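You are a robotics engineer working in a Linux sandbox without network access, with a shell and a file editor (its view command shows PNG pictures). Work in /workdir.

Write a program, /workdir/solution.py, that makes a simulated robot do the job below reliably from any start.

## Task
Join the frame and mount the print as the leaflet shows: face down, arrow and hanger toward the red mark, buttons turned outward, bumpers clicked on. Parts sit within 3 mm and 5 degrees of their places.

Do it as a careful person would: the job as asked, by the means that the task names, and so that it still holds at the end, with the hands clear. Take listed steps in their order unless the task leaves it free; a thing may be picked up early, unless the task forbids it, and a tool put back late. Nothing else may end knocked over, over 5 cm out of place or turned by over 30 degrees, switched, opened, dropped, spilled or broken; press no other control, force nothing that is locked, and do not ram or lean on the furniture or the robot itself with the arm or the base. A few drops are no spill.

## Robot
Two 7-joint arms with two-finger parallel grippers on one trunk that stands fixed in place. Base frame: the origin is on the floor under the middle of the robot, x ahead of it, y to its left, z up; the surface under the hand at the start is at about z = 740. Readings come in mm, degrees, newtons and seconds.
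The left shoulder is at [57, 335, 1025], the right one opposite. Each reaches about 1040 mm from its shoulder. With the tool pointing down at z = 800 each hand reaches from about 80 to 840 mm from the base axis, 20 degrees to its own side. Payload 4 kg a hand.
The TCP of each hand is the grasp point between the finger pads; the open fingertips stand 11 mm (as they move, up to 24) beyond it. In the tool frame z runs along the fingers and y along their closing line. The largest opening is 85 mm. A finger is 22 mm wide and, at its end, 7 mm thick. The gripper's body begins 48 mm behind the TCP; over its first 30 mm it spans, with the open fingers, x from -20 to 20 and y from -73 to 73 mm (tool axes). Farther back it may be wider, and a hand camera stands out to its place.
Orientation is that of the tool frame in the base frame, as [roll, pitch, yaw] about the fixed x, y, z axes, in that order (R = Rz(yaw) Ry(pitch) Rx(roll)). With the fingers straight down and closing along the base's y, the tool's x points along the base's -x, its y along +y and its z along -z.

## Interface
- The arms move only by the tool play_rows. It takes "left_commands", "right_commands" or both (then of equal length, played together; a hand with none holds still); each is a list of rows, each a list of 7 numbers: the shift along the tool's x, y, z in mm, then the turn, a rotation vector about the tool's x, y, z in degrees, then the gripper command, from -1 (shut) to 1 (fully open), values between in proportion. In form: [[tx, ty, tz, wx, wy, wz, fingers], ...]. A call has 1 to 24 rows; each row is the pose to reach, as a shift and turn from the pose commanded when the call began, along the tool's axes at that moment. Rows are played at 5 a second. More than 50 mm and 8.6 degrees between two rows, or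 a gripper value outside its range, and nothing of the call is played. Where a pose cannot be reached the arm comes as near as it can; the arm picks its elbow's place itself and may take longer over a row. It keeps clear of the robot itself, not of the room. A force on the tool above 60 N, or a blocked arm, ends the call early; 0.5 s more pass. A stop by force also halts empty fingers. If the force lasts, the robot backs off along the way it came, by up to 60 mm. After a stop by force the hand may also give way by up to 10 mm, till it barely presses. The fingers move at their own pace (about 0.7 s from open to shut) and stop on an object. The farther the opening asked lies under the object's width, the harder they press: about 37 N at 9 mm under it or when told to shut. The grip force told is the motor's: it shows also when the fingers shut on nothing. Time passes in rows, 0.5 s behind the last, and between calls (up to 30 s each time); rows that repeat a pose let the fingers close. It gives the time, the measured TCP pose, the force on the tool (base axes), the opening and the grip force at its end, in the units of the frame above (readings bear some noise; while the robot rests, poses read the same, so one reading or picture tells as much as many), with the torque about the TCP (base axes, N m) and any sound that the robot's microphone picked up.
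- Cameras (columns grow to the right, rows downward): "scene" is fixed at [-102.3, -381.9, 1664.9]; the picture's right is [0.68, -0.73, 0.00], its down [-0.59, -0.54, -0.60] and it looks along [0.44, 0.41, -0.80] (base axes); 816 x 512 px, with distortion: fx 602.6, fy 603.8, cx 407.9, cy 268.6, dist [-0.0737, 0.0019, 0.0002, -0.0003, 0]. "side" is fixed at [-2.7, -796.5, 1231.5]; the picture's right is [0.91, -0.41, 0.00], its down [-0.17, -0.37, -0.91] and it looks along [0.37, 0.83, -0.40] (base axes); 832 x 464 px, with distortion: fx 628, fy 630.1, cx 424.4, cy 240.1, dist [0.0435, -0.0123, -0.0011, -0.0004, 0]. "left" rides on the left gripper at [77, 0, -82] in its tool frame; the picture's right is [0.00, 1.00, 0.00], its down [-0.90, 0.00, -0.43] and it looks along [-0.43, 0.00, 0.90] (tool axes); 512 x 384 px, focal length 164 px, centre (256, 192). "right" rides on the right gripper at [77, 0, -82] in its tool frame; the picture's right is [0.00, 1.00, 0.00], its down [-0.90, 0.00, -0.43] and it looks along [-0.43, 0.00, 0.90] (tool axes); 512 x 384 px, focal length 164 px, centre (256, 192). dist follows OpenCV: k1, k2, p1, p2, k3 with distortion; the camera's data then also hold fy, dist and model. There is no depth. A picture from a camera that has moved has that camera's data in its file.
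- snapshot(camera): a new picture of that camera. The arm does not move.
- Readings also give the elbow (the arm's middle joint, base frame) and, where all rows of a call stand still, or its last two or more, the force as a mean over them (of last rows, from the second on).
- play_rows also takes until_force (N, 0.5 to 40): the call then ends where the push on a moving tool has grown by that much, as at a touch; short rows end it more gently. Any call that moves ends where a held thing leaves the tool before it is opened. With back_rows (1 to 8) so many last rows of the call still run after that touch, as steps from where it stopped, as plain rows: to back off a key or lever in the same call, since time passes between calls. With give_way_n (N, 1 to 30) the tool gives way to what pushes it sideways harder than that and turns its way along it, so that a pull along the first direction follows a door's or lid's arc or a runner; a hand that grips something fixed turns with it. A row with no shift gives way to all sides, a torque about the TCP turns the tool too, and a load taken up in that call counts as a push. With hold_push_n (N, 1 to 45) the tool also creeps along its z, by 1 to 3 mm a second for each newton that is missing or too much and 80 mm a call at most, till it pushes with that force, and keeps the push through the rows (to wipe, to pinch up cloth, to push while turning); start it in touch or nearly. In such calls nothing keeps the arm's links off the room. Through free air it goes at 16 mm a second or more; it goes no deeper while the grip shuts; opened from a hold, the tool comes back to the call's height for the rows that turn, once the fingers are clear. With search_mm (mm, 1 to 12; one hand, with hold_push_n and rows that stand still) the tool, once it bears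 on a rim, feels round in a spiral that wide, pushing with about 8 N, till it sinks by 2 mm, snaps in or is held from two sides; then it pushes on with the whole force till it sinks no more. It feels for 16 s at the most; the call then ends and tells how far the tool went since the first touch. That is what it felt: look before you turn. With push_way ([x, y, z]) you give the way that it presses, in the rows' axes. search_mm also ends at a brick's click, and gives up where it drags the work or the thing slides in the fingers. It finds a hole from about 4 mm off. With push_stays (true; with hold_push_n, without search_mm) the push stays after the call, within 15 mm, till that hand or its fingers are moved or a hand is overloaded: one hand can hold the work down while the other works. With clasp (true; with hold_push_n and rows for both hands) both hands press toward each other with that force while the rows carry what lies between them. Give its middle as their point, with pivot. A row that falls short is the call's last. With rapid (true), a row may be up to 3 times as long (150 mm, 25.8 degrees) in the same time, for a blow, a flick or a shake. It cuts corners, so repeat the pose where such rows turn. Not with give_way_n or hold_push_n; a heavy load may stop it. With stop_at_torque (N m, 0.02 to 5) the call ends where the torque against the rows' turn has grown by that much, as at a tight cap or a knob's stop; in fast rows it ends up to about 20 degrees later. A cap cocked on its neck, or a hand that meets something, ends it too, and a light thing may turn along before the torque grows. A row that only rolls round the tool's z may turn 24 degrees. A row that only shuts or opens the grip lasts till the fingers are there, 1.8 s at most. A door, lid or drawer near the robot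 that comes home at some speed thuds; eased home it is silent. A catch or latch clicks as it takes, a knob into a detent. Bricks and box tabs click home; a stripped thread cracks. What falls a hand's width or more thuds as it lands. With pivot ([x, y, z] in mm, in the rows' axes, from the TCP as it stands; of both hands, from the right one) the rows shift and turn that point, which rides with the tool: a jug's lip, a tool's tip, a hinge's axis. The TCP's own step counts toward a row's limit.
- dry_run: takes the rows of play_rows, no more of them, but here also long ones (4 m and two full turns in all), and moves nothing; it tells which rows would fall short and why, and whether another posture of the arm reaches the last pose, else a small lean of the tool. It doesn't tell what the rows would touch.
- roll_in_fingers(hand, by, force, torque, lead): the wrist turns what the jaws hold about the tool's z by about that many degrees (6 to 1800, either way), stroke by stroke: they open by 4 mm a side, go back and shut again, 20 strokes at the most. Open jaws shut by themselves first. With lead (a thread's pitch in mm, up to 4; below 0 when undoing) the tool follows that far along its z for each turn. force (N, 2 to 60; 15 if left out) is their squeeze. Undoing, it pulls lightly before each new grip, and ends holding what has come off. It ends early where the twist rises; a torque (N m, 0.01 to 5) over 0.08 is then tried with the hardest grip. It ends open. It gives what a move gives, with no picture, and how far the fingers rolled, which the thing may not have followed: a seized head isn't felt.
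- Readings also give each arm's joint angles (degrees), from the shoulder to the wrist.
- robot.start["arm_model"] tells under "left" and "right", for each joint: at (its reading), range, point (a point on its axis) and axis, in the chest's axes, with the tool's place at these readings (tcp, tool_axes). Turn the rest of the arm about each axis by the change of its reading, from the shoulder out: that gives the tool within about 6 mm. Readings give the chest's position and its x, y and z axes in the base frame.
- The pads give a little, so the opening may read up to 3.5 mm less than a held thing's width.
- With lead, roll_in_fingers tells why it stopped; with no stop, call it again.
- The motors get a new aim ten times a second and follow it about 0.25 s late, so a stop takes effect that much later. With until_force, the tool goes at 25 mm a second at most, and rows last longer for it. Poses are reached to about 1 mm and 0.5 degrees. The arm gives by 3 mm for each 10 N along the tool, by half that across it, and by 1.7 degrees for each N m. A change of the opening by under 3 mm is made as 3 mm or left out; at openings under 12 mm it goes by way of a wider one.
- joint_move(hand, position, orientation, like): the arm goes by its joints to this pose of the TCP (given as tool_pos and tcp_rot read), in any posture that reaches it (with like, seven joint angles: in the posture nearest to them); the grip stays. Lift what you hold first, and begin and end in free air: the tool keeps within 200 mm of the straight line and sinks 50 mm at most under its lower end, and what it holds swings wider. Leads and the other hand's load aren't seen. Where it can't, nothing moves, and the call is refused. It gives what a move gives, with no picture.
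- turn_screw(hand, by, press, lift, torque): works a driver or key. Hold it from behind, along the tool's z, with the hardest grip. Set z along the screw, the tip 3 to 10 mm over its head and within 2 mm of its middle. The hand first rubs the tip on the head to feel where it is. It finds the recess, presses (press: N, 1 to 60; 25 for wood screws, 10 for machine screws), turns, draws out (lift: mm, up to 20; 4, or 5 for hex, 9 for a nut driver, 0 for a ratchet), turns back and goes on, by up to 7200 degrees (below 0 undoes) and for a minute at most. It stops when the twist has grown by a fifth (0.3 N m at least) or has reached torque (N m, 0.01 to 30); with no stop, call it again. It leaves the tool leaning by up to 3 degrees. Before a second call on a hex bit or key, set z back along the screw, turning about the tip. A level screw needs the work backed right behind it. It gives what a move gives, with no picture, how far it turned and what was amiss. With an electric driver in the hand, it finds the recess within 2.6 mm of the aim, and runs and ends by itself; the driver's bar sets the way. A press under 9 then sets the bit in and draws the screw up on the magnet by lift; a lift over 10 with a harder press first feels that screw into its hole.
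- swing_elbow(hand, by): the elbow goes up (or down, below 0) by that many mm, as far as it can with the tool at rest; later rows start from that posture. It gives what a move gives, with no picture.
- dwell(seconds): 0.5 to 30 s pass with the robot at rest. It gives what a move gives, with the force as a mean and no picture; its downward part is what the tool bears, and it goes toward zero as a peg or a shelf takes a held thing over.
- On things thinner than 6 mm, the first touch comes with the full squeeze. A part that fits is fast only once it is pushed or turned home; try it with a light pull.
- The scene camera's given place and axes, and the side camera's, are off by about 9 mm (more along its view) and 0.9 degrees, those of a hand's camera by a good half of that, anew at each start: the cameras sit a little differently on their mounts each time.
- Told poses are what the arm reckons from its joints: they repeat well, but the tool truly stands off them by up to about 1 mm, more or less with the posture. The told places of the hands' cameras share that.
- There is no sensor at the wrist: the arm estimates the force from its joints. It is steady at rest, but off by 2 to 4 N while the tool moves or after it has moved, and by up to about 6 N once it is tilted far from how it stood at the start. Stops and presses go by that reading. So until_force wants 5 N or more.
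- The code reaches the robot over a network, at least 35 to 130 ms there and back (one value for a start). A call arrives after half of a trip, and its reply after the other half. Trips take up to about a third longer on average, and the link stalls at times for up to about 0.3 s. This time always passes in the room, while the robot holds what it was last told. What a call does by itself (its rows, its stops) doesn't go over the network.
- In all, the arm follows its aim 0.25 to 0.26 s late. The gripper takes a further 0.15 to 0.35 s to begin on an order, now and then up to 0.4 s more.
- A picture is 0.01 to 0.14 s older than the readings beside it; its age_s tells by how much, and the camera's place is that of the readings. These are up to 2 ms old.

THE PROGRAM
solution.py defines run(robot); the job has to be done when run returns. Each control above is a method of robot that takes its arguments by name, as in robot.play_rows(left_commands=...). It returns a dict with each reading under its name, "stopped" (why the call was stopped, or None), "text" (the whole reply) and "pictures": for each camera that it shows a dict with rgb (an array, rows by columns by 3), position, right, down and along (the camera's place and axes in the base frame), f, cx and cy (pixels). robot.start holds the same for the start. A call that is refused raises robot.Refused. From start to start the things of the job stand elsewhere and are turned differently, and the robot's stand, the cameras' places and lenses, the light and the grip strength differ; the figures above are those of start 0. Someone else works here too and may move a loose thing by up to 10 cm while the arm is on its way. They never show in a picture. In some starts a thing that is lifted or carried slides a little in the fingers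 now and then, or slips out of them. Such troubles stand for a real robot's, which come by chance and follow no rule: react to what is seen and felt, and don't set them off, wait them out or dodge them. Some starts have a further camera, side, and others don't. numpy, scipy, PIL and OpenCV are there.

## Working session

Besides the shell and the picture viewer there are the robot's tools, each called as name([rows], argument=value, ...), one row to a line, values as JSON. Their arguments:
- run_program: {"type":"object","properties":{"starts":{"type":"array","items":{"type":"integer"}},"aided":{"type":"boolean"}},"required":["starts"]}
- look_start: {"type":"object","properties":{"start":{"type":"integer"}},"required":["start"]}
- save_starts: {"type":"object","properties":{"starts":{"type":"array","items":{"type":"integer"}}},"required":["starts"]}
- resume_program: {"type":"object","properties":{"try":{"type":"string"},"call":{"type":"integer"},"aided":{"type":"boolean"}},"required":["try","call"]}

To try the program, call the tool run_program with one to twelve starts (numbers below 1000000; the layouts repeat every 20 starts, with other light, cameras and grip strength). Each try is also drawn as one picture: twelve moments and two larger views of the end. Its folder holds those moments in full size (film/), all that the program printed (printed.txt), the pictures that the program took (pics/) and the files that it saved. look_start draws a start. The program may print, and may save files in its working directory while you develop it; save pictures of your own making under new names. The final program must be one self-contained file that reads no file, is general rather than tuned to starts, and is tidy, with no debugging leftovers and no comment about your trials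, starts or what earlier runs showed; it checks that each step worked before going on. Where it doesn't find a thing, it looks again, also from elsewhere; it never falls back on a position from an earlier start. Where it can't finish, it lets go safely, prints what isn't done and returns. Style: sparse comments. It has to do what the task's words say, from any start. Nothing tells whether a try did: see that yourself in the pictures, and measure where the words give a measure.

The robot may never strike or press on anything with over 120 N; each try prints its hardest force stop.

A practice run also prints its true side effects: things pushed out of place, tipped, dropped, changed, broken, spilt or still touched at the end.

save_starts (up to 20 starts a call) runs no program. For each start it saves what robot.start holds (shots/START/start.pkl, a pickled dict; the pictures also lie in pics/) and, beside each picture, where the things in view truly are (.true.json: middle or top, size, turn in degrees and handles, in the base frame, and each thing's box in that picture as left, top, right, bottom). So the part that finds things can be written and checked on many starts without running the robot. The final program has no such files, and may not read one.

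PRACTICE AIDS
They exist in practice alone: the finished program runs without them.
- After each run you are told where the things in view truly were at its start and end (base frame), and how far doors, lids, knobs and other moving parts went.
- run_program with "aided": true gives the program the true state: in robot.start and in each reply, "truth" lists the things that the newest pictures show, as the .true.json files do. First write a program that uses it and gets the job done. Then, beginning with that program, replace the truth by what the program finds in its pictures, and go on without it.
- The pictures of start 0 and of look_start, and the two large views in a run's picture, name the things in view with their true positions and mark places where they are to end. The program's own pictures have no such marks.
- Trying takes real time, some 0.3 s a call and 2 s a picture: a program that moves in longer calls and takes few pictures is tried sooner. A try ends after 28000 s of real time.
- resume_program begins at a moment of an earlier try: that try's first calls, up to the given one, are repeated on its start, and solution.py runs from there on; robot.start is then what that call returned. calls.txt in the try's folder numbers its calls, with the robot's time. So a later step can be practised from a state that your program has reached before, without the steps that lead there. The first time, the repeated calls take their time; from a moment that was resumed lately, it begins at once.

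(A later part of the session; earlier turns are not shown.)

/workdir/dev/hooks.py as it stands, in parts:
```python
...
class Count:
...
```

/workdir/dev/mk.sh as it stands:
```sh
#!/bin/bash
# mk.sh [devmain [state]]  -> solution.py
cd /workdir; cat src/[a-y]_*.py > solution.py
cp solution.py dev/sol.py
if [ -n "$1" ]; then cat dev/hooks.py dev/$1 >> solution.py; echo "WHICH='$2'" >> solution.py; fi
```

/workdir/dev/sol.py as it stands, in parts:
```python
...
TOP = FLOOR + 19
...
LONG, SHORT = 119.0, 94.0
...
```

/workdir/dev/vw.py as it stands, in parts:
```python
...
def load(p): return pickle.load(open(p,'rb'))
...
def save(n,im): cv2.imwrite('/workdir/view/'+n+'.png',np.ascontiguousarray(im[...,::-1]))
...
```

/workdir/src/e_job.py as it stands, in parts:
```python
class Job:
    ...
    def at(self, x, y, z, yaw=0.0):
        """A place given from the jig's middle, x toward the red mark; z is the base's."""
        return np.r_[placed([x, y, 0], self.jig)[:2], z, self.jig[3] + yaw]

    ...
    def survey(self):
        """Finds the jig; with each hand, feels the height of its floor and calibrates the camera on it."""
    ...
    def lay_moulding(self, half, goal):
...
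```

```bash
cd /workdir && cat src/d_shapes.py | sed -n 1,175p; python3 - <<'E'
from PIL import Image, ImageDraw
import glob
d='runs/070_start136/pics/'
names=['295','299','307','339','343','364','376','408','412','437','445','477','480','487','519','523']
W=Image.new('RGB',(4*448,4*336))
for i,n in enumerate(names):
    im=Image.open(d+n+'_right.png').convert('RGB').resize((448,336)); ImageDraw.Draw(im).text((4,4),n,fill='yellow'); W.paste(im,(448*(i%4),336*(i//4)))
W.save('view/m136.png')
E
```

```text
PLATE = box((-108, 108), (-133, 133), (BOARD - BRACKET, FLOOR - BRACKET))
GREEN = np.array([116, 124, 111])
CORNERS = ((1, 1), (-1, 1), (-1, -1), (1, -1))
ELBOW = np.array([[0, 0, 0], [-48, 0, 0], [-48, -12, 0], [-12, -12, 0], [-12, -48, 0], [0, -48, 0]]) + [106.3, 131.3, 0]
BRACKETS = np.concatenate([(ELBOW * [i, j, 1])[::i * j] for i, j in CORNERS])
BRACKET_LINKS = np.concatenate([loop(6, 6 * k) for k in range(4)])
BRACKET_BACKS = BRACKET_LINKS[np.isclose(np.abs(BRACKETS[BRACKET_LINKS]), ELBOW[0]).all(2).any(1)]


def moulding(half):
    """Corners about the middle of the top face; the inner side is toward +y."""
    profile = ((0, -18), (0, -1), (1, 0), (28, 0), (34, -14), (34, -18), (33, -19), (1, -19))
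    return np.array([[k * (half - y), y - 14, z] for k in (1, -1) for y, z in profile])


def on_board(x, y, margin=0):
    return (np.abs(x + 30) < 172 + margin) & (np.abs(y) < 440 + margin)


def find_plate(view):
    """The blue plate's place, turned so that its x points at the red mark."""
    at = np.r_[view.pose[:2], FLOOR, 0]
    t, seen, grid = view.plan(tints(view), at, (400, 500), 2)
    warmth = t[..., 1] + t[..., 2]
    blues = cv2.morphologyEx(np.uint8(seen & (warmth < np.percentile(warmth[seen], 3) + 0.28)), cv2.MORPH_OPEN, np.ones((5, 5)))
    count, labels = cv2.connectedComponents(blues)
    for k in range(1, count):
        middle, size, yaw = cv2.minAreaRect(grid[labels == k][:, :2].astype(np.float32))
        if abs(min(size) - 216) < 30 and abs(max(size) - 266) < 35:
            for way in (0, 180):
                plate = np.r_[at[:2] + middle, BRACKET, wrap(yaw + way + 90 * (size[0] > size[1]))]
                mark, _, _ = view.plan(tints(view), np.r_[placed([98, 0, FLOOR - BRACKET], plate), plate[3]], (14, 14), 1)
                if np.sum(mark[..., 1] > np.median(t[labels == k][:, 1]) + 0.7) > 15:
                    return plate
    return None


def balance(view, jig):
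    """The gains that give the board round the jig its true colour in this camera; its shaded parts are not overexposed."""
    rgb, seen, grid = view.plan(view.rgb, np.r_[placed([-30, 0, 0], jig)[:2], BOARD, jig[3]], (155, 200), 3)
    rgb = rgb[seen & ((grid[..., 0] < -100) | (np.abs(grid[..., 1]) > 160))]
    return GREEN / np.median(rgb[rgb[:, 1] <= np.median(rgb[:, 1])], 0)


def calibrate(views, jig, mount):
    """Fits the jig's place and the camera's mount together; also gives the worst view's share of the outline."""
    def seen_as(points):
        def shape(x):
            for view in views:
                view.remount(x[4:])
            return placed(points, x)
        return shape

    plate, brackets = seen_as(PLATE), seen_as(BRACKETS)
    guess, spread = np.r_[jig, mount], np.array([30, 30, 0.01, 5, 8, 8, 10, 0.8, 0.8, 0.8])
    corners = []
    for view in views:
        tries = [fit([view], plate, guess + np.eye(10)[6] * z, spread, blue, (22, 10, 5))[0] for z in (-8, 8)]
        x, _ = max((fit([view], brackets, x, spread, pale, (5, 3, 2), BRACKET_LINKS) for x in tries), key=lambda t: t[1])
        corners.append(view.pix(brackets(x)))

    def errors(x):
        points = brackets(x)
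        return np.r_[np.ravel([view.pix(points) - c for view, c in zip(views, corners)]), (x - guess) / spread]

    x = least_squares(errors, guess, loss="soft_l1", x_scale=spread).x
    x, _ = fit(views, brackets, x, spread, pale, (3, 2, 2), BRACKET_LINKS)
    return x[:4], x[4:], min(fit([view], brackets, x, spread / 1000, pale, (2,), BRACKET_LINKS)[1] for view in views)


def hue(view):
    t = tints(view)
    return t[..., 1] - 0.45 * t[..., 2]


def wood(view, jig):
    """1 where a pixel has the mouldings' colour and -1 where not. Beside the board, on the table's wood, that is less sure."""
    t, under = tints(view), local(view.ground(np.dstack(np.indices(view.free.shape)[::-1]), BOARD), jig)
    board = on_board(under[..., 0], under[..., 1], -5)
    return np.float32(np.where(board, np.sign(t[..., 1] + t[..., 2] - 0.35), np.where((hue(view) > 0.09) & (t[..., 0] > 3.5), 1, -0.25)))


def long_sides(mask, at, res):
    """For each long straight side of the mask's patches: the place just inside its middle."""
    for contour in cv2.findContours(mask, cv2.RETR_EXTERNAL, cv2.CHAIN_APPROX_NONE)[0]:
        corners = (cv2.approxPolyDP(contour, 4 / res, True)[:, 0, ::-1] - (np.array(mask.shape) - 1) / 2) * res
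        for a, b in corners[loop(len(corners))]:
            if 80 < apart(a, b) < 290:
                yield beside(np.r_[at[:2] + (a + b) / 2, BOARD + 19, bearing(a, b)], 0, 17, 0)


def fit_moulding(view, mask, half, guess):
    """Gives a score, from the outline found and from how the wood fills the shape and ends with it, and the place."""
    def shape(x):
        return placed(moulding(half), x)

    place, _ = fit([view], shape, guess, [14, 8, 0, 5], lambda v: mask, (14, 7, 3), least=0.5)
    place, share = fit([view], shape, place, [3, 2, 0, 1.5], ruddy, (3, 2), least=1.5)
    covers = [view.cover([placed(moulding(h), place)]) for h in (half, half + 40)]
    plan, seen, _ = view.plan(np.float32(np.dstack([*covers, mask])), place - [0, 0, 5, 0], (160, 40), 1.5)
    body, lane, there = plan[seen].T
    right, wrong = body @ there.clip(0), (lane - body) @ there.clip(0) + body @ (-there).clip(0)
    return right / max(right + wrong, 16 * half) + 0.3 * share, place


def find_mouldings(view, jig, half):
    """The places of the loose mouldings that may be of this size."""
    at, mask = np.r_[view.pose[:2], BOARD + 14, 0], wood(view, jig)
    plan, seen, _ = view.plan(mask, at, (330, 330), 1.5)
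    fits = []
    for guess in long_sides(cv2.morphologyEx(np.uint8(seen & (plan > 0)), cv2.MORPH_OPEN, np.ones((5, 5))), at, 1.5):
        x, y, _ = local(guess[:3], jig)
        if -240 < x < (155 if y > -230 else 300) and (abs(x) > 108 or abs(y) > 133):
            levels = [BOARD] if on_board(x, y, -15) else [BOARD, TABLE] if on_board(x, y, 25) else [TABLE]
            for level, size, flip in product(levels, (LONG, SHORT), (0, 180)):
                top = np.r_[view.ground(view.pix(guess[:3]), level + 19), guess[3] + flip]
                fits.append((*fit_moulding(view, mask, size, top), size))
    out = []
    for score, place, size in sorted(fits, key=lambda t: -t[0] - 0.07 * (t[2] == half)):
        if score > 1 and all((np.abs(local(place[:3], p)[:2]) > (s, 22)).any() for p, s in out):
            out.append((place, size))
    return [place for place, size in out if size == half]


def find_stray(views, jig, half, near, laid):
    """The rough place of a moulding that has fallen near a point, maybe across the laid ones; or None."""
    x, y = np.abs(np.mgrid[-70:71, -18:19] * 2.0)
    body, ring = (x < half - 17) & (y < 14), (x < half + 14) & (y < 32) & ((x > half) | (y > 21))
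    model = np.float32(body / body.sum() - 0.7 * ring / ring.sum())
    marks = [np.float32(np.where(wood(v, jig) > 0, 1.0 - 0.8 * v.cover(laid), -0.5)) for v in views]
    tries = []
    for z in BOARD + 14, FLOOR + 14, TOP + 4, TOP + 14:
        for yaw in range(0, 180, 3):
            at = np.r_[near[:2], z, yaw]
            plans, seen, grids = zip(*[v.plan(mark, at, (250, 146), 2) for v, mark in zip(views, marks)])
            merged = np.sum(np.multiply(plans, seen), 0) / np.maximum(np.sum(seen, 0), 1)
            scores = cv2.matchTemplate(np.float32(merged), model, cv2.TM_CCORR)
            i, j = np.unravel_index(scores.argmax(), scores.shape)
            tries.append((scores.max(), beside(at, *grids[0][i + 70, j + 18])))
    score, place = max(tries, key=lambda t: t[0])
    log('stray', score, place)
    return place if score > 0.7 else None
```

View /workdir/view/m136.png

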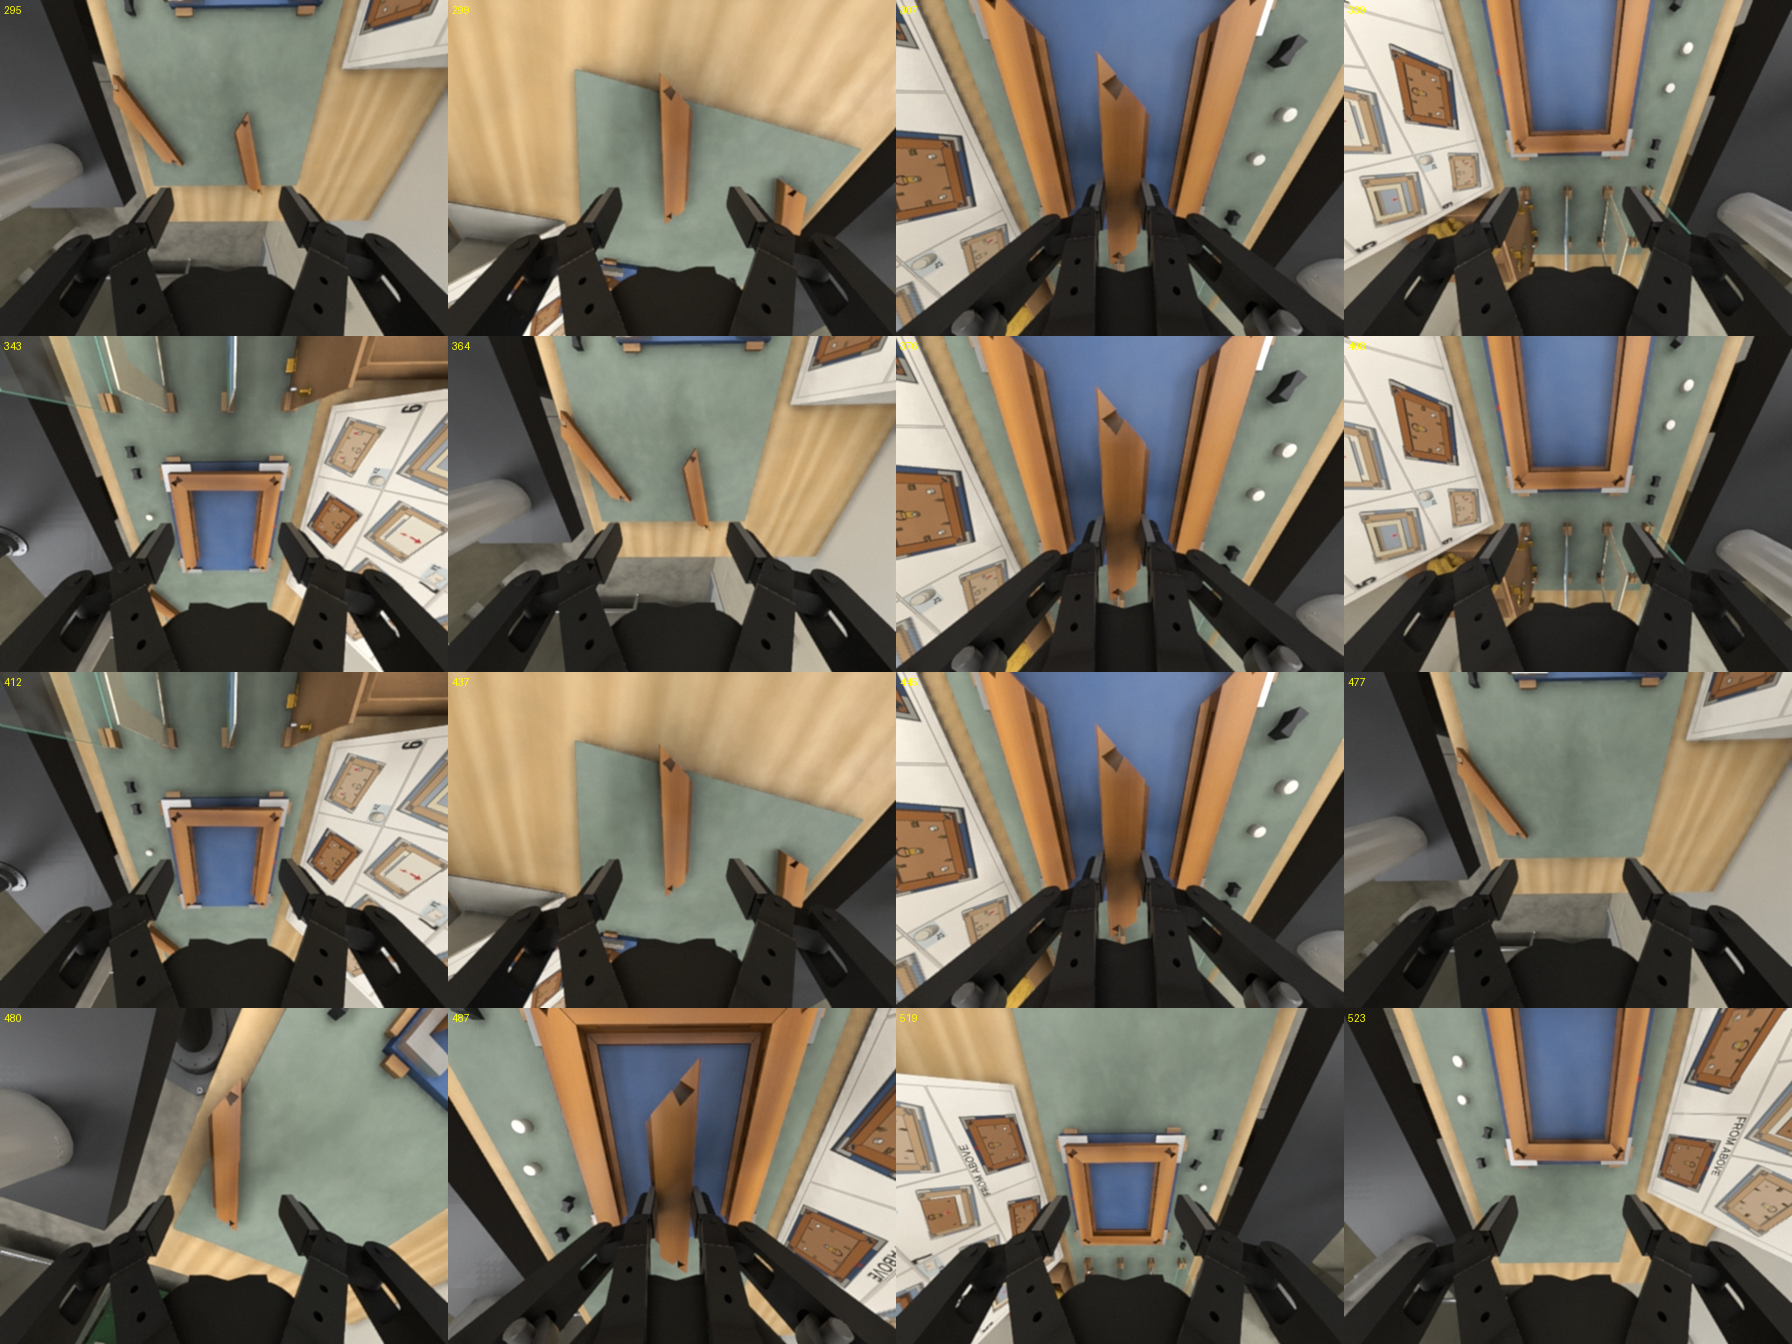

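```bash
cd /workdir && cat src/y_run.py; cat dev/none.py; cat dev/e75.py | head -40; cat > dev/frame.py <<'E'

def run(robot):
    job=Job(Count(robot))
    try:
        job.survey(); save(job,'survey')
        for k,(half, spot) in enumerate(((LONG, (80, 0, TOP, 90)), (LONG, (-80, 0, TOP, -90)), (SHORT, (0, 105, TOP, 180)), (SHORT, (0, -105, TOP, 0)))):
            job.lay_moulding(half, job.at(*spot)); job.laid.append((half, spot)); save(job,f'm{k}')
    except Trouble as e: print(e)
E
bash dev/mk.sh frame.py
```

```text
def run(robot):
    job = Job(robot)
    steps = [("finding the jig and the sheets", job.survey),
             ("laying the mouldings", job.lay_frame),
             ("pressing in the keys", job.join_frame),
             ("laying in the acrylic", partial(job.mount_sheet, 2)),
             ("laying in the mount", partial(job.mount_sheet, 2)),
             ("laying in the print", job.mount_print),
             ("laying in the back", partial(job.mount_sheet, 3)),
             ("turning the buttons", job.turn_buttons),
             ("clicking on the bumpers", job.set_bumpers)]
    try:
        while steps:
            steps[0][1]()
            save(job, len(steps))
            steps.pop(0)
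    except (Trouble, robot.Refused) as why:
        print(f"Stopped, as {why}. Not done: {', '.join(name for name, _ in steps)}.")
    for hand in job.hand, job.left, job.right:
        with suppress(Trouble, robot.Refused):
            if steps and hand.opening == 0:
                hand.let_go()
            job.park(hand)
from ed import *
sub('b_hand.py','''        reply = self.robot.joint_move(hand=self.name, position=(self.want[:3] + self.datum).tolist(), orientation=euler.tolist(), like=POSTURE)
''','''        position = self.want[:3] + self.datum
        reply = self.robot.joint_move(hand=self.name, position=position.tolist(), orientation=euler.tolist(), like=POSTURE)
''')
sub('d_shapes.py','''            scores = cv2.matchTemplate(np.float32(np.sum(np.multiply(plans, seen), 0) / np.maximum(np.sum(seen, 0), 1)), model, cv2.TM_CCORR)
''','''            merged = np.sum(np.multiply(plans, seen), 0) / np.maximum(np.sum(seen, 0), 1)
            scores = cv2.matchTemplate(np.float32(merged), model, cv2.TM_CCORR)
''')
sub('d_small.py','''loop(4)[:3], 4.0) for a in (0, 30, 60, 90)]''','''loop(4)[:3], 4.0)
             for a in (0, 30, 60, 90)]''')
sub('e_job.py','''0, 0] for z in (823, 850, 880, 925) for yaw''','''0, 0]
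                 for z in (823, 850, 880, 925) for yaw''')
sub('e_job.py','''                self.sheets = [(*local(foot[:3], self.jig)[:2], turned) for foot, turned in name_sheets(views, [self.at(*r, BOARD) for r in self.racks])]
''','''                named = name_sheets(views, [self.at(*rack, BOARD) for rack in self.racks])
                self.sheets = [(*local(foot[:3], self.jig)[:2], turned) for foot, turned in named]
''')
sub('e_job.py','''        hand = self.hand
        for spot in (-30, -320, 960, 90 * hand.side), (-30, -400, 920, 90 * hand.side), (60, -300, 940, 180), (-60, -280, 940, 0), (0, -180, 960, 270):
            found = find_mouldings(self.visit(*spot), self.jig, half)
            yield from sorted(found, key=lambda p: abs(wrap(p[3] - goal[3])) / 20 - min(hand.margin(p + [0, 0, 45, 0]), 40) - self.ground(p))
''','''        def effort(place):
            return abs(wrap(place[3] - goal[3])) / 20 - min(self.hand.margin(place + [0, 0, 45, 0]), 40) - self.ground(place)

        yaw = 90 * self.hand.side
        for spot in (-30, -320, 960, yaw), (-30, -400, 920, yaw), (60, -300, 940, 180), (-60, -280, 940, 0), (0, -180, 960, 270):
            yield from sorted(find_mouldings(self.visit(*spot), self.jig, half), key=effort)
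''')
sub('e_job.py','''[1]) > 133 + half for p in find_mouldings''','''[1]) > 133 + half
                                for p in find_mouldings''')
cut('f_keys.py','''        """The cost, pose and opening for fingertips''','''        best = np.inf''','''        """The cost, pose and opening for fingertips over a foot; sides are (yaw, width, length, cost)."""
        def awkward(skew, lean, shift):
            return abs(skew) / 24 + abs(lean) / 20 + abs(shift) / 2 + 2 * bool(skew or lean or shift)

        plans = [(cost + awkward(skew, pitch - pitches[0], shift) + hand.twist(yaw) / 200,
                  yaw + skew, pitch, shift, width, width + 8 + length * abs(np.sin(np.radians(skew))))
                 for side, width, length, cost in sides for yaw in hand.yaws(side, 360)
                 for skew, pitch, shift in product((0, 12, -12, 24, -24) if length else (0,), pitches, shifts)
                 if hand.twist(yaw + skew) <= 150]
''')
```

run_program(starts=[136], aided=true)

```text
start 136: the program ran to its end; ended at 784 s after 527 calls; force stops 0; side effects: none; picture: runs/071_start136/film.png
truly, at the start (base frame, mm): long moulding middle [565.0, -250.0, 761.0], turned -90.0 degrees; long moulding middle [408.0, -286.0, 761.0], turned 93.0 degrees; short moulding middle [485.0, -319.0, 761.0], turned 104.0 degrees; short moulding middle [287.0, -254.0, 761.0], turned 119.0 degrees; butterfly key middle [310.0, 163.0, 758.0], turned -91.0 degrees; butterfly key middle [310.0, 200.0, 758.0], turned 90.0 degrees; butterfly key middle [328.0, -25.0, 758.0], turned 65.0 degrees; butterfly key middle [302.0, -80.0, 758.0], turned -90.0 degrees; acrylic sheet middle [302.0, 345.0, 817.0], turned -90.0 degrees; large window mount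 middle [388.0, 345.0, 817.0], turned -90.0 degrees; river print middle [473.0, 345.0, 817.0], turned 90.0 degrees; buttoned back middle [557.0, 345.0, 817.0], turned -90.0 degrees; wall bumper middle [312.0, 73.0, 757.0], turned -109.0 degrees; wall bumper middle [302.0, 25.0, 757.0], turned -90.0 degrees; upper right frame button middle [554.0, 303.0, 871.0], turned to -0.0 degrees (shut 90.0, open 0.0); right frame button middle [555.0, 266.0, 815.0], turned to -0.0 degrees (shut 90.0, open 0.0)
truly, at the end (base frame, mm): long moulding middle [390.0, 51.0, 771.0], turned -90.0 degrees; long moulding middle [545.0, 51.0, 771.0], turned 90.0 degrees; short moulding middle [468.0, 153.0, 771.0], turned -180.0 degrees; short moulding middle [468.0, -51.0, 775.0], turned 0.0 degrees; butterfly key middle [310.0, 163.0, 758.0], turned -91.0 degrees; butterfly key middle [310.0, 200.0, 758.0], turned 90.0 degrees; butterfly key middle [328.0, -25.0, 758.0], turned 65.0 degrees; butterfly key middle [302.0, -80.0, 758.0], turned -90.0 degrees; acrylic sheet middle [302.0, 345.0, 817.0], turned -90.0 degrees; large window mount middle [389.0, 345.0, 817.0], turned -90.0 degrees; river print middle [473.0, 345.0, 817.0], turned 90.0 degrees; buttoned back middle [557.0, 345.0, 817.0], turned -90.0 degrees; wall bumper middle [312.0, 73.0, 757.0], turned -109.0 degrees; wall bumper middle [302.0, 25.0, 757.0], turned -90.0 degrees; joining jig middle [468.0, 50.0, 761.0], turned -90.0 degrees; joining board middle [437.0, 50.0, 755.0], turned -90.0 degrees
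truly, parts that move: upper right frame button turns from 90 (shut) to 0 (open) degrees: -0 at the start, -0 to -0 on the way, -0 at the end; right frame button turns from 90 (shut) to 0 (open) degrees: -0 at the start, -0 to -0 on the way, 0 at the end; upper left frame button turns from 90 (shut) to 0 (open) degrees: -0 at the start, -0 to -0 on the way, -0 at the end
a moulding did not go into the jig
```

```bash
cd /workdir && cp dev/final_v1.py solution.py; L=runs/071_start136/log.txt; grep -v -E "^(#|VIEW)" $L | cut -c1-170; n=$(grep -n "STATE m2" $L | cut -d: -f1); echo ------; tail -n +$n $L | awk '/^held/{c++} c==1' | head -34 | sed -E 's/ q \[.*//; s/ el [0-9]+//' | cut -c1-230
```

```text
gain [0.96 0.94 0.95]
felt 0.20193155163201482
right [466.77 50.03 770. 0.06] [-1.08 9.82 1.15 -0.42 -0.27 0.31] 0.9957081545064378 [0. 0. 0.2]
gain [0.9 0.9 0.92]
felt 0.20193155163201482
left [467.19 49.56 770. 0.04] [ 3.1 0.56 7.13 0.42 -0.06 0.06] 0.9851301115241635 [ 0.42 -0.47 0.2 ]
sheets [ 7.12 295.33 0.51 -77.76 295.44 0.46 92.24 295.55 0.45 -164.93 296.2 0.41]
named [-164.93 296.2 0. -77.76 295.44 0. 7.12 295.33 1. 92.24 295.55 0. ]
STATE survey call 69
moulding [ 411.58 -285.2 771. 93.49] [ 411.26 -285.18 771. 93.33]
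held [ 0.32 0.65 -11.3 179.83] [ 2.8 0.26 -10.59 180.02 -1.41] 0.9175257731958762
felt 0.0
STATE m0 call 98
moulding [ 563.35 -249.53 771. -89.77] [ 561.85 -249.02 771. -90.01]
held [ -0.78 -0.45 -11.3 -0.11] [ 2.13 -0.33 -10.83 -0.19 1.23] 0.9119170984455959
felt -0.1999999999999318
STATE m1 call 126
moulding [ 488.95 -318.32 771. 104.4 ] [ 488.4 -317.8 771. 104.31]
held [ 0.78 -0.2 -11.8 -0.29] [ 4.16 -0.44 -11.04 -0.45 0.82] 0.9343065693430657
felt 3.800000000000068
felt -0.09999999999990905
STATE m2 call 168
moulding [ 289.58 -252.93 771. 118.94] [ 290.24 -252.84 771. 118.99]
held [ 0.18 -0.17 -11.1 -179.61] [ 2.29 0.14 -10.27 -179.9 -1.78] 0.9444444444444444
felt 4.100000000000023
felt 3.800000000000068
stray 1.2084007 [468.89 -54.97 776. 0. ]
felt 0.900000000000091
moulding [ 289.58 -251.56 771. 299.34] [ 290.67 -252.54 771. -60.92]
held [ 0.21 -0.77 -12. -179.92] [ 4.1 0. -10.76 -179.96 -1.05] 0.9420289855072463
felt 3.800000000000068
felt 3.900000000000091
stray 1.2055773 [468.89 -54.97 776. 0. ]
felt 1.0
moulding [ 289.19 -251.76 771. 299.19] [ 290.72 -252.88 771. 298.98]
held [ -0.22 -0.02 -11.4 -179.72] [ 4.04 0.02 -10.49 -179.61 -1.15] 0.935251798561151
felt 4.0
felt 3.900000000000091
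stray 1.2057178 [468.89 -54.97 776. 0. ]
felt 0.900000000000091
moulding [ 289.18 -251.8 771. 299.37] [ 290.98 -253.41 771. 298.98]
held [ -0.31 0.07 -11.6 -179.92] [ 4.18 0.16 -10.78 -179.75 -1.1 ] 0.935251798561151
felt 3.800000000000068
felt 3.7000000000000455
stray 1.207968 [468.89 -54.97 776. 0. ]
felt 0.900000000000091
moulding [ 289.84 -251.81 771. -60.94] [ 291.37 -253.27 771. 298.83]
held [ 0.3 -0.13 -11.8 -179.97] [ 4.53 0.08 -10.92 -179.75 -0.67] 0.9411764705882353
felt 3.900000000000091
felt 3.900000000000091
stray 1.2089965 [468.89 -54.97 776. 0. ]
felt 0.900000000000091
moulding [ 289.97 -251.66 771. -60.96] [ 291.23 -252.9 771. -61.24]
held [ -0.56 -0.18 -11.9 179.96] [ 3.79 0.13 -11.93 180.05 -0.28] 0.9416058394160584
felt 3.7000000000000455
felt 4.100000000000023
------
held [ 0.18 -0.17 -11.1 -179.61] [ 2.29 0.14 -10.27 -179.9 -1.78] 0.9444444444444444
#182 r [ 466.77 50.03 830. -179.89 0. 0. ] err [-0.07 -0.33 0.1 -0.11 0.3 0.1 ] gap 27.9 F [-1.6 -0.1 1.6] T [-0.02 -0.39 0.17]
#183 r [ 469.18 -59.84 818.1 -180.04 0. 0. ] err [ 0.02 -0.46 0.2 0.24 0.2 0. ] gap 27.9 F [-1. 0.9 0.9] T [-0.04 -0.15 0.01]
#184 r [ 469.18 -59.84 803.1 -180.04 0. 0. ] err [ 0.02 -0.16 0. 0.14 -0. 0.1 ] gap 27.9 F [-0.8 0.1 2.6] T [-0.13 -0.35 0.14] {'until_force': 8}
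#185 r [ 469.17 -51.84 803.1 -180.04 0. 0. ] err [-0.77 -3.36 -0.2 -0.36 -0.3 0.2 ] gap 27.9 F [-2.6 -5.7 2.8] T [ 0.27 -0.26 -0.15] {'bears': True}
#186 r [ 469.17 -51.84 790.1 -180.04 0. 0. ] err [-1.37 -2.26 6.5 -0.16 -0.4 -0.2 ] gap 27.9 F [-3.3 -1.4 1.7] T [-0.09 -0.1 -0.03] {'until_force': 10} TOUCH
#187 r [ 469.17 -51.84 790.1 -180.04 0. 0. ] err [-1.27 -2.06 6.7 -0.36 -0.3 0.2 ] gap 27.9 F [-4. -2. 1.8] T [-0.24 -0.35 -0.09] {'until_force': 10} TOUCH
#188 r [ 467.9 -53.9 796.8 -180.4 -0.3 0.2] err [ 1.6 1.8 1.1 0.5 0.5 -0.2] gap 42.0 F [-0.5 -0.4 1.6] T [ 0.11 -0.21 0.05] {'bears': True}
#189 r [ 467.9 -53.9 828.6 -180.04 0. 0. ] err [1.8 1.6 1.3 0.74 0.5 0.01] gap 42.0 F [-0.8 0. 0.1] T [ 0. -0.1 0.16]
#190 r [ 466.89 -54.97 828.6 -180.04 0. 0. ] err [0.81 0.57 0.6 0.24 0.6 0. ] gap 42.0 F [0.6 0.9 0.1] T [-0.2 -0.07 0.23]
#191 r [ 466.89 -54.97 828.6 -180.04 0. 0. ] err [ 0.91 0.47 -0.1 0.14 0.2 0. ] gap 0.0 F [0.1 0.2 0.9] T [-0.03 -0.11 0.12] {'bears': True}
#192 r [ 466.89 -54.97 797.6 -180.04 0. 0. ] err [ 0.71 0.87 11.1 0.14 0.2 0. ] gap 0.0 F [0. 0.1 3. ] T [-0.14 0.01 0. ] {'until_force': 9} TOUCH
#193 r [ 466.89 -54.97 797.6 -180.04 0. 0. ] err [ 0.51 0.77 11.1 0.14 0.2 0. ] gap 0.0 F [0. 0. 2.7] T [-0.33 0.01 0.22] {'until_force': 9} TOUCH
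felt 4.100000000000023
#194 r [ 467.4 -54.2 829.6 -180.04 0. 0. ] err [ 0.1 0. -0.3 -0.36 -0.1 0. ] gap 0.0 F [-1.2 0.7 0.4] T [-0.21 -0.3 -0.12]
#195 r [ 467.43 -54.2 829.51 -180.15 -0.03 0. ] err [ 0.07 0. -0.21 -0.25 -0.17 0. ] gap 42.3 F [-1.2 0.3 0.6] T [-0.22 -0.37 -0.16] {'bears': True}
#196 r [ 466.89 -56.97 822.55 -179.94 0. 0. ] err [-0.39 0.17 -0.76 0.04 -0.2 0.1 ] gap 42.3 F [-1.4 0.2 2.7] T [-0.04 -0.22 0.08]
#197 r [ 466.89 -56.97 795.55 -179.94 0. 0. ] err [-0.19 0.07 -0.36 0.04 -0.2 0.1 ] gap 42.3 F [-0.9 0.5 3.8] T [ 0.02 -0.06 0.16] {'until_force': 20}
#198 r [ 466.88 -43.47 795.55 -179.94 0. 0. ] err [ 0.22 -2.53 -1.06 -0.26 -0.4 0.1 ] gap 42.9 F [-1.4 -7.1 4.8] T [ 0.2 -0.34 0.12] {'until_force': 20}
#199 r [ 466.89 -54.97 793.55 -179.94 0. 0. ] err [-0.39 0.27 -0.76 -0.16 0. -0. ] gap 42.3 F [-0.9 0.6 2.6] T [-0.01 -0.19 0.08] {'until_force': 20}
#200 r [ 466.88 -43.47 793.55 -179.94 0. 0. ] err [-0.08 -2.63 -0.36 -0.26 -0.3 0.1 ] gap 42.9 F [-0.5 -5.7 3.2] T [ 0.12 -0.29 0.05] {'until_force': 20}
#201 r [ 466.89 -54.97 793.55 -179.94 0. 0. ] err [ 0.01 -0.03 -0.76 -0.16 0.1 -0. ] gap 42.3 F [-0.5 1.8 2.2] T [-0.25 -0.05 0.07] {'until_force': 20}
#202 r [ 466.89 -54.97 822.55 -179.94 0. 0. ] err [-0.09 -0.63 0.04 -0.16 -0. 0. ] gap 42.3 F [-1.2 -0.8 -1.8] T [ 0.09 -0.24 -0.26] {'until_force': 20}
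#203 r [ 466.89 -54.97 828.6 -179.94 0. 0. ] err [ 0.21 0.47 -0.6 -0.16 0.1 -0.1 ] gap 42.3 F [-0.9 -0.6 -1. ] T [-0.03 -0.27 0.01]
#204 r [ 466.89 -54.97 828.6 -179.94 0. 0. ] err [ 0.41 0.17 -0.4 -0.16 -0. 0. ] gap 42.3 F [-0.7 -0.5 -0.9] T [-0.03 -0.25 0.01]
#205 r [ 466.89 -54.97 828.6 -179.94 0. 0. ] err [ 0.41 0.17 -0.4 -0.16 -0. 0. ] gap 0.0 F [-0.7 -0.6 -0.9] T [-0.01 -0.26 0.01] {'bears': True}
#206 r [ 466.89 -54.97 797.6 -179.94 0. 0. ] err [ 0.31 -0.13 10.8 -0.16 -0. 0. ] gap 0.0 F [-0.6 0.5 1.8] T [-0.03 -0.24 0.09] {'until_force': 9} TOUCH
#207 r [ 466.89 -54.97 797.6 -179.94 0. 0. ] err [ 0.21 -0.13 10.8 -0.16 -0. 0. ] gap 0.0 F [-0.5 0.2 1.9] T [-0.12 -0.18 -0.01] {'until_force': 9} TOUCH
felt 3.800000000000068
#208 r [ 467.1 -55.1 835. -179.94 0. 0. ] err [-0.7 -0.2 -0.1 -0.16 -0. 0. ] gap 0.0 F [-0.4 0.2 0. ] T [ 0.19 -0.26 0.18]
#209 r [ 466.89 -54.97 930. -269.94 0. 0. ] err [-0.29 0.67 0.2 0.04 0. -0.1 ] gap 85.2 F [-0.5 0.3 0.1] T [-0.04 -0.36 0.07]
VIEW 30 right [ 467.24 -57.6 927.8 -269.7 0. -0.1 ]
#213 r [466.89 -54.97 930. -89.94 0. 0. ] err [ 0.31 -0.03 0.2 0.24 0. -0.2 ] gap 85.2 F [-1.6 0.3 1.7] T [-0.1 -0.49 -0.13]
VIEW 31 right [467.42 -52.9 928.2 -89.9 0. -0.2 ]
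```

```bash
cd /workdir && python3 - <<'E'
import pickle
from PIL import Image
W=Image.new('RGB',(1600,900))
d='runs/071_start136/'
a=Image.fromarray(pickle.load(open(d+'v30.pkl','rb'))['rgb']).crop((176,130,336,220)).resize((800,450),Image.BICUBIC)
b=Image.fromarray(pickle.load(open(d+'v31.pkl','rb'))['rgb']).crop((156,105,356,217)).resize((800,450),Image.BICUBIC)
W.paste(a,(0,0));W.paste(b,(800,0))
import glob
f=sorted(glob.glob(d+'film/*.png'))
im=Image.open(f[-1]); print(im.size,f[-1])
W.paste(im.convert('RGB').crop((300,220,500,332)).resize((800,450),Image.BICUBIC),(0,450))
W.paste(Image.fromarray(pickle.load(open(d+'v29.pkl','rb'))['rgb']).resize((600,450)),(800,450))
W.save('view/z136.png')
E
L=runs/071_start136/log.txt; n=$(grep -n "STATE m1" $L | cut -d: -f1); tail -n +$n $L | awk '/^held/{c++} c==1' | head -28 | sed -E 's/ q \[.*//; s/ el [0-9]+//; s/ T \[[^]]*\]//' | cut -c1-200
echo; for r in runs/06[36]_start*; do echo -n "$(basename $r) "; grep -E "^held|^felt" $r/log.txt | awk '/^held/{c++; gsub(/[][]/," "); printf " | dx %.1f ", $6-$2; k=0} /^felt/&&c>0&&k<2{k++; printf "f%.1f ", $2}' | cut -c1-200; echo; done
```

```text
(640, 400) runs/071_start136/film/11_784s.png
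held [ 0.78 -0.2 -11.8 -0.29] [ 4.16 -0.44 -11.04 -0.45 0.82] 0.9343065693430657
#143 r [ 466.77 50.03 830. -180.02 0. 0. ] err [ 0.03 0.27 0.3 -0.18 -0. -0.1 ] gap 27.9 F [-2.1 1.4 1.2]
#144 r [ 470.82 159.62 818.8 -179.48 0. 0. ] err [-0.82 0.08 -0.8 -0.12 -0.1 -0. ] gap 27.9 F [-1.2 -0.2 1.4]
#145 r [ 470.82 159.62 803.8 -179.48 0. 0. ] err [-0.02 -0.02 -0.2 -0.12 0.1 0.1 ] gap 27.9 F [-1.1 0. 2.2] {'until_force': 8}
#146 r [ 470.83 151.62 803.8 -179.48 0. 0. ] err [-2.03 3.58 1.1 0.28 0.6 0.11] gap 27.9 F [-2.7 5.5 -0.2] {'bears': True}
#147 r [ 470.83 151.62 790.8 -179.48 0. 0. ] err [-2.03 3.38 5.6 -0.01 0.61 -0.59] gap 27.9 F [-6.3 1.7 7.9] {'until_force': 10}
#148 r [ 470.83 151.62 790.8 -179.48 0. 0. ] err [-1.93 3.48 5.9 -0.01 0.7 -0.49] gap 42.0 F [-1.2 0.1 2.3] {'bears': True}
#149 r [ 470.83 151.62 828.6 -179.48 0. 0. ] err [-0.13 -0.32 -0.6 -0.02 0.1 0.1 ] gap 42.0 F [-2. 0. 0.9]
#150 r [ 466.66 155.03 828.6 -179.48 0. 0. ] err [ 0.04 -0.13 0.4 0.08 0.1 0. ] gap 42.0 F [-1.2 -0.5 1.3]
#151 r [ 466.66 155.03 828.6 -179.48 0. 0. ] err [ 0.24 -0.23 0.7 0.08 0.2 0. ] gap 0.0 F [-1.4 -0.5 1.4] {'bears': True}
#152 r [ 466.66 155.03 797.6 -179.48 0. 0. ] err [ 0.04 0.07 10.9 0.08 0.1 0. ] gap 0.0 F [-1.5 -0.3 2.2] {'until_force': 9} TOUCH
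#153 r [ 466.66 155.03 797.6 -179.48 0. 0. ] err [-0.06 0.07 10.8 0.08 0.1 0. ] gap 0.0 F [-1.5 -1. 2.2] {'until_force': 9} TOUCH
felt 3.800000000000068
#154 r [ 466.6 155.1 829.6 -179.48 0. 0. ] err [ 0. -1.1 -0.3 -0.02 -0.1 -0. ] gap 0.0 F [-0.7 0.4 0.3]
#155 r [ 466.6 154.77 829.51 -179.49 -0.03 -0. ] err [ 0.1 0.43 -0.61 0.09 -0.07 -0.1 ] gap 42.0 F [-0.8 0.5 1.1] {'bears': True}
#156 r [ 466.66 157.03 822.55 -179.94 0. 0. ] err [-0.16 0.77 0.24 0.04 0. -0.1 ] gap 42.0 F [-0.5 0.4 0.6]
#157 r [ 466.66 157.03 795.55 -179.94 0. 0. ] err [ 0.24 0.47 -0.36 0.04 -0.1 -0.1 ] gap 42.0 F [-1.1 -0.2 2.1] {'until_force': 20}
#158 r [ 466.67 143.53 795.55 -179.94 0. 0. ] err [-0.97 2.97 -0.26 0.14 0.3 -0.1 ] gap 42.3 F [-1.7 6. 0.2] {'until_force': 20}
#159 r [ 466.66 155.03 793.55 -179.94 0. 0. ] err [-0.46 -0.33 -0.26 0.04 -0.1 -0.1 ] gap 42.0 F [-2. -1.4 1.4] {'until_force': 20}
#160 r [ 466.67 143.53 793.55 -179.94 0. 0. ] err [-0.67 2.97 0.04 0.14 0.3 -0.1 ] gap 42.3 F [-2.4 6.3 -0.6] {'until_force': 20}
#161 r [ 466.66 155.03 793.55 -179.94 0. 0. ] err [-0.26 -0.13 -0.76 0.04 -0.1 -0.1 ] gap 42.0 F [-1.7 -0.9 0.7] {'until_force': 20}
#162 r [ 466.66 155.03 822.55 -179.94 0. 0. ] err [ 0.34 0.27 -0.06 0.04 0. -0.1 ] gap 42.0 F [-1.9 -0.2 -0.8] {'until_force': 20}
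#163 r [ 466.66 155.03 828.6 -179.94 0. 0. ] err [ 0.34 0.07 -0.3 0.04 0. -0.1 ] gap 42.0 F [-2.2 -0.8 0.5]
#164 r [ 466.66 155.03 828.6 -179.94 0. 0. ] err [ 0.34 0.07 -0.4 0.04 -0.1 -0.1 ] gap 42.0 F [-2.2 -0.8 0.6]
#165 r [ 466.66 155.03 828.6 -179.94 0. 0. ] err [ 0.24 -0.03 -0.5 0.04 -0.1 -0.1 ] gap 0.0 F [-2.3 -0.8 0.6] {'bears': True}
#166 r [ 466.66 155.03 797.6 -179.94 0. 0. ] err [ 0.14 0.37 6.9 0.04 -0.1 -0. ] gap 0.0 F [-1.3 -0.2 4.1] {'until_force': 9} TOUCH
#167 r [ 466.66 155.03 797.6 -179.94 0. 0. ] err [ 0.14 0.47 6.9 0.04 -0.1 -0.1 ] gap 0.0 F [-1. 0.3 3.2] {'until_force': 9} TOUCH
felt -0.09999999999990905

063_start100  | dx 0.6 f-0.4  | dx 0.6 f0.0  | dx 0.1 f-0.1  | dx 0.6 f-0.2 f0.9 

063_start101  | dx 0.3 f-0.2  | dx -0.6 f-0.2  | dx -0.1 f0.1  | dx -1.1 f-0.1 f1.2 

063_start102  | dx 0.7 f0.0  | dx 1.2 f0.0 f3.3  | dx 0.2 f-0.1 f6.8  | dx 0.7 f-0.2 f0.6 

063_start103  | dx 1.0 f0.1  | dx 1.2 f-0.1  | dx 1.0 f-0.3  | dx 1.1 f0.3 f0.8 

063_start104  | dx 0.4 f-0.1  | dx -0.0 f-0.2  | dx -0.3 f-0.1  | dx -0.5 f0.1 f1.2 

063_start105  | dx 0.2 f0.1  | dx 0.1 f0.1  | dx 0.3 f0.0  | dx 1.0 f0.0 f0.9 

063_start106  | dx -0.2 f-0.1  | dx 1.4 f0.0  | dx 1.0 f-0.1  | dx 0.5 f-0.1 f0.7 

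063_start107  | dx 0.8 f-0.1 f-2.9  | dx 0.0 f0.0  | dx -0.1 f-0.1  | dx 0.2 f0.1 f1.0 

063_start108  | dx 0.8 f-0.1  | dx 0.5 f0.0  | dx -0.2 f0.0  | dx 0.4 f-0.2 f0.9 

063_start109  | dx 0.3 f-0.1  | dx -0.1 f0.0  | dx -0.3 f-0.2  | dx 0.6 f-0.3 f0.8 

063_start110  | dx 0.4 f0.1  | dx 0.5 f0.1  | dx 0.1 f0.1  | dx -0.1 f0.1 f0.9 

063_start111  | dx 0.6 f0.2  | dx 0.2 f-0.3  | dx 0.9 f0.2  | dx -0.9 f-0.4 f0.9 

066_start112  | dx -0.3 f-0.2  | dx 1.0 f-0.1  | dx 1.0 f0.1  | dx 0.8 f0.0 f0.8  | dx 0.6 f0.0 f0.3  | dx 0.8 f-0.2 f-0.3  | dx 0.8 f-0.4 f-0.4  | dx 0.7 f-0.5 f-0.5 

066_start113  | dx -0.1 f0.0  | dx 0.0 f-0.1  | dx -0.5 f-0.3  | dx -0.3 f0.1 f0.9  | dx 0.6 f-0.2 f0.0  | dx 0.8 f-0.6 f-0.7  | dx 0.8 f-0.6 f-0.5  | dx 0.7 f-0.8 f-0.6 

066_start114  | dx 0.6 f-0.3 f-3.2  | dx 0.9 f0.0  | dx 0.7 f-0.1  | dx -0.0 f-0.2 f1.0  | dx 0.6 f0.0 f-0.3  | dx 0.8 f-0.7 f-0.7  | dx 0.8 f-0.5 f-0.6  | dx 0.6 f-0.8 f-0.7 

066_start115  | dx 0.9 f0.0 f5.6  | dx 3.5 f0.4  | dx 0.2 f0.1  | dx 1.5 f0.1 f1.1  | dx 0.6 f0.1 f0.0  | dx 0.8 f-0.4 f-0.6  | dx 0.8 f-0.6 f-0.3  | dx 0.7 f-0.6 f-0.5 

066_start116  | dx -0.2 f0.1  | dx 0.5 f-0.1  | dx 0.3 f0.0  | dx -0.2 f-0.3 f0.8  | dx 0.6 f-0.3 f0.0  | dx 0.8 f-0.4 f-0.5  | dx 0.8 f-0.7 f-0.5  | dx 0.6 f-0.7 f-0.5 

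066_start117  | dx 0.1 f-0.2  | dx 0.8 f0.2  | dx 0.4 f-0.1 f7.0  | dx 0.0 f0.1 f1.0  | dx 0.7 f0.0 f-0.1  | dx 0.8 f-0.4 f-0.4  | dx 0.8 f-0.6 f-0.5  | dx 0.7 f-0.7 f-0.8 

066_start118  | dx 0.2 f0.1  | dx 0.2 f0.0  | dx -0.3 f0.1  | dx 0.5 f0.0 f0.7  | dx 0.6 f0.1 f0.0  | dx 0.8 f-0.4 f-0.4  | dx 0.8 f-0.6 f-0.3  | dx 0.7 f-0.6 f-0.6 

066_start119  | dx 0.8 f-0.1  | dx 1.1 f-0.1  | dx 0.8 f-0.2  | dx 0.6 f-0.4 f0.9  | dx 0.5 f-0.3 f-0.3  | dx 0.8 f-0.7 f-0.5  | dx 0.8 f-0.6 f-0.7  | dx 0.6 f-0.8 f-0.8 

066_start120  | dx 0.6 f0.4  | dx 2.1 f0.2  | dx 0.6 f0.2  | dx -0.0 f0.3 f1.0  | dx 0.6 f0.1 f0.3  | dx 0.8 f-0.1 f-0.3  | dx 0.8 f-0.4 f-0.2  | dx 0.6 f-0.5 f-0.6 

066_start121  | dx 0.0 f-0.2  | dx 0.6 f-0.2  | dx -0.1 f-0.2  | dx -0.1 f-0.1 f0.8 

066_start122  | dx 1.3 f-0.1  | dx 1.5 f0.1  | dx 0.9 f-0.1  | dx 0.6 f-0.1 f0.8  | dx 0.6 f0.1 f0.0  | dx 0.8 f-0.5 f-0.4  | dx 0.8 f-0.5 f-0.5  | dx 0.6 f-0.8 f-0.8 

066_start123  | dx 0.6 f0.2  | dx 0.6 f0.0  | dx 0.4 f0.0  | dx 0.4 f0.0 f1.1  | dx 0.6 f0.1 f0.1  | dx 0.8 f-0.2 f-0.4  | dx 0.8 f-0.3 f-0.2  | dx 0.6 f-0.5 f-0.5 
```

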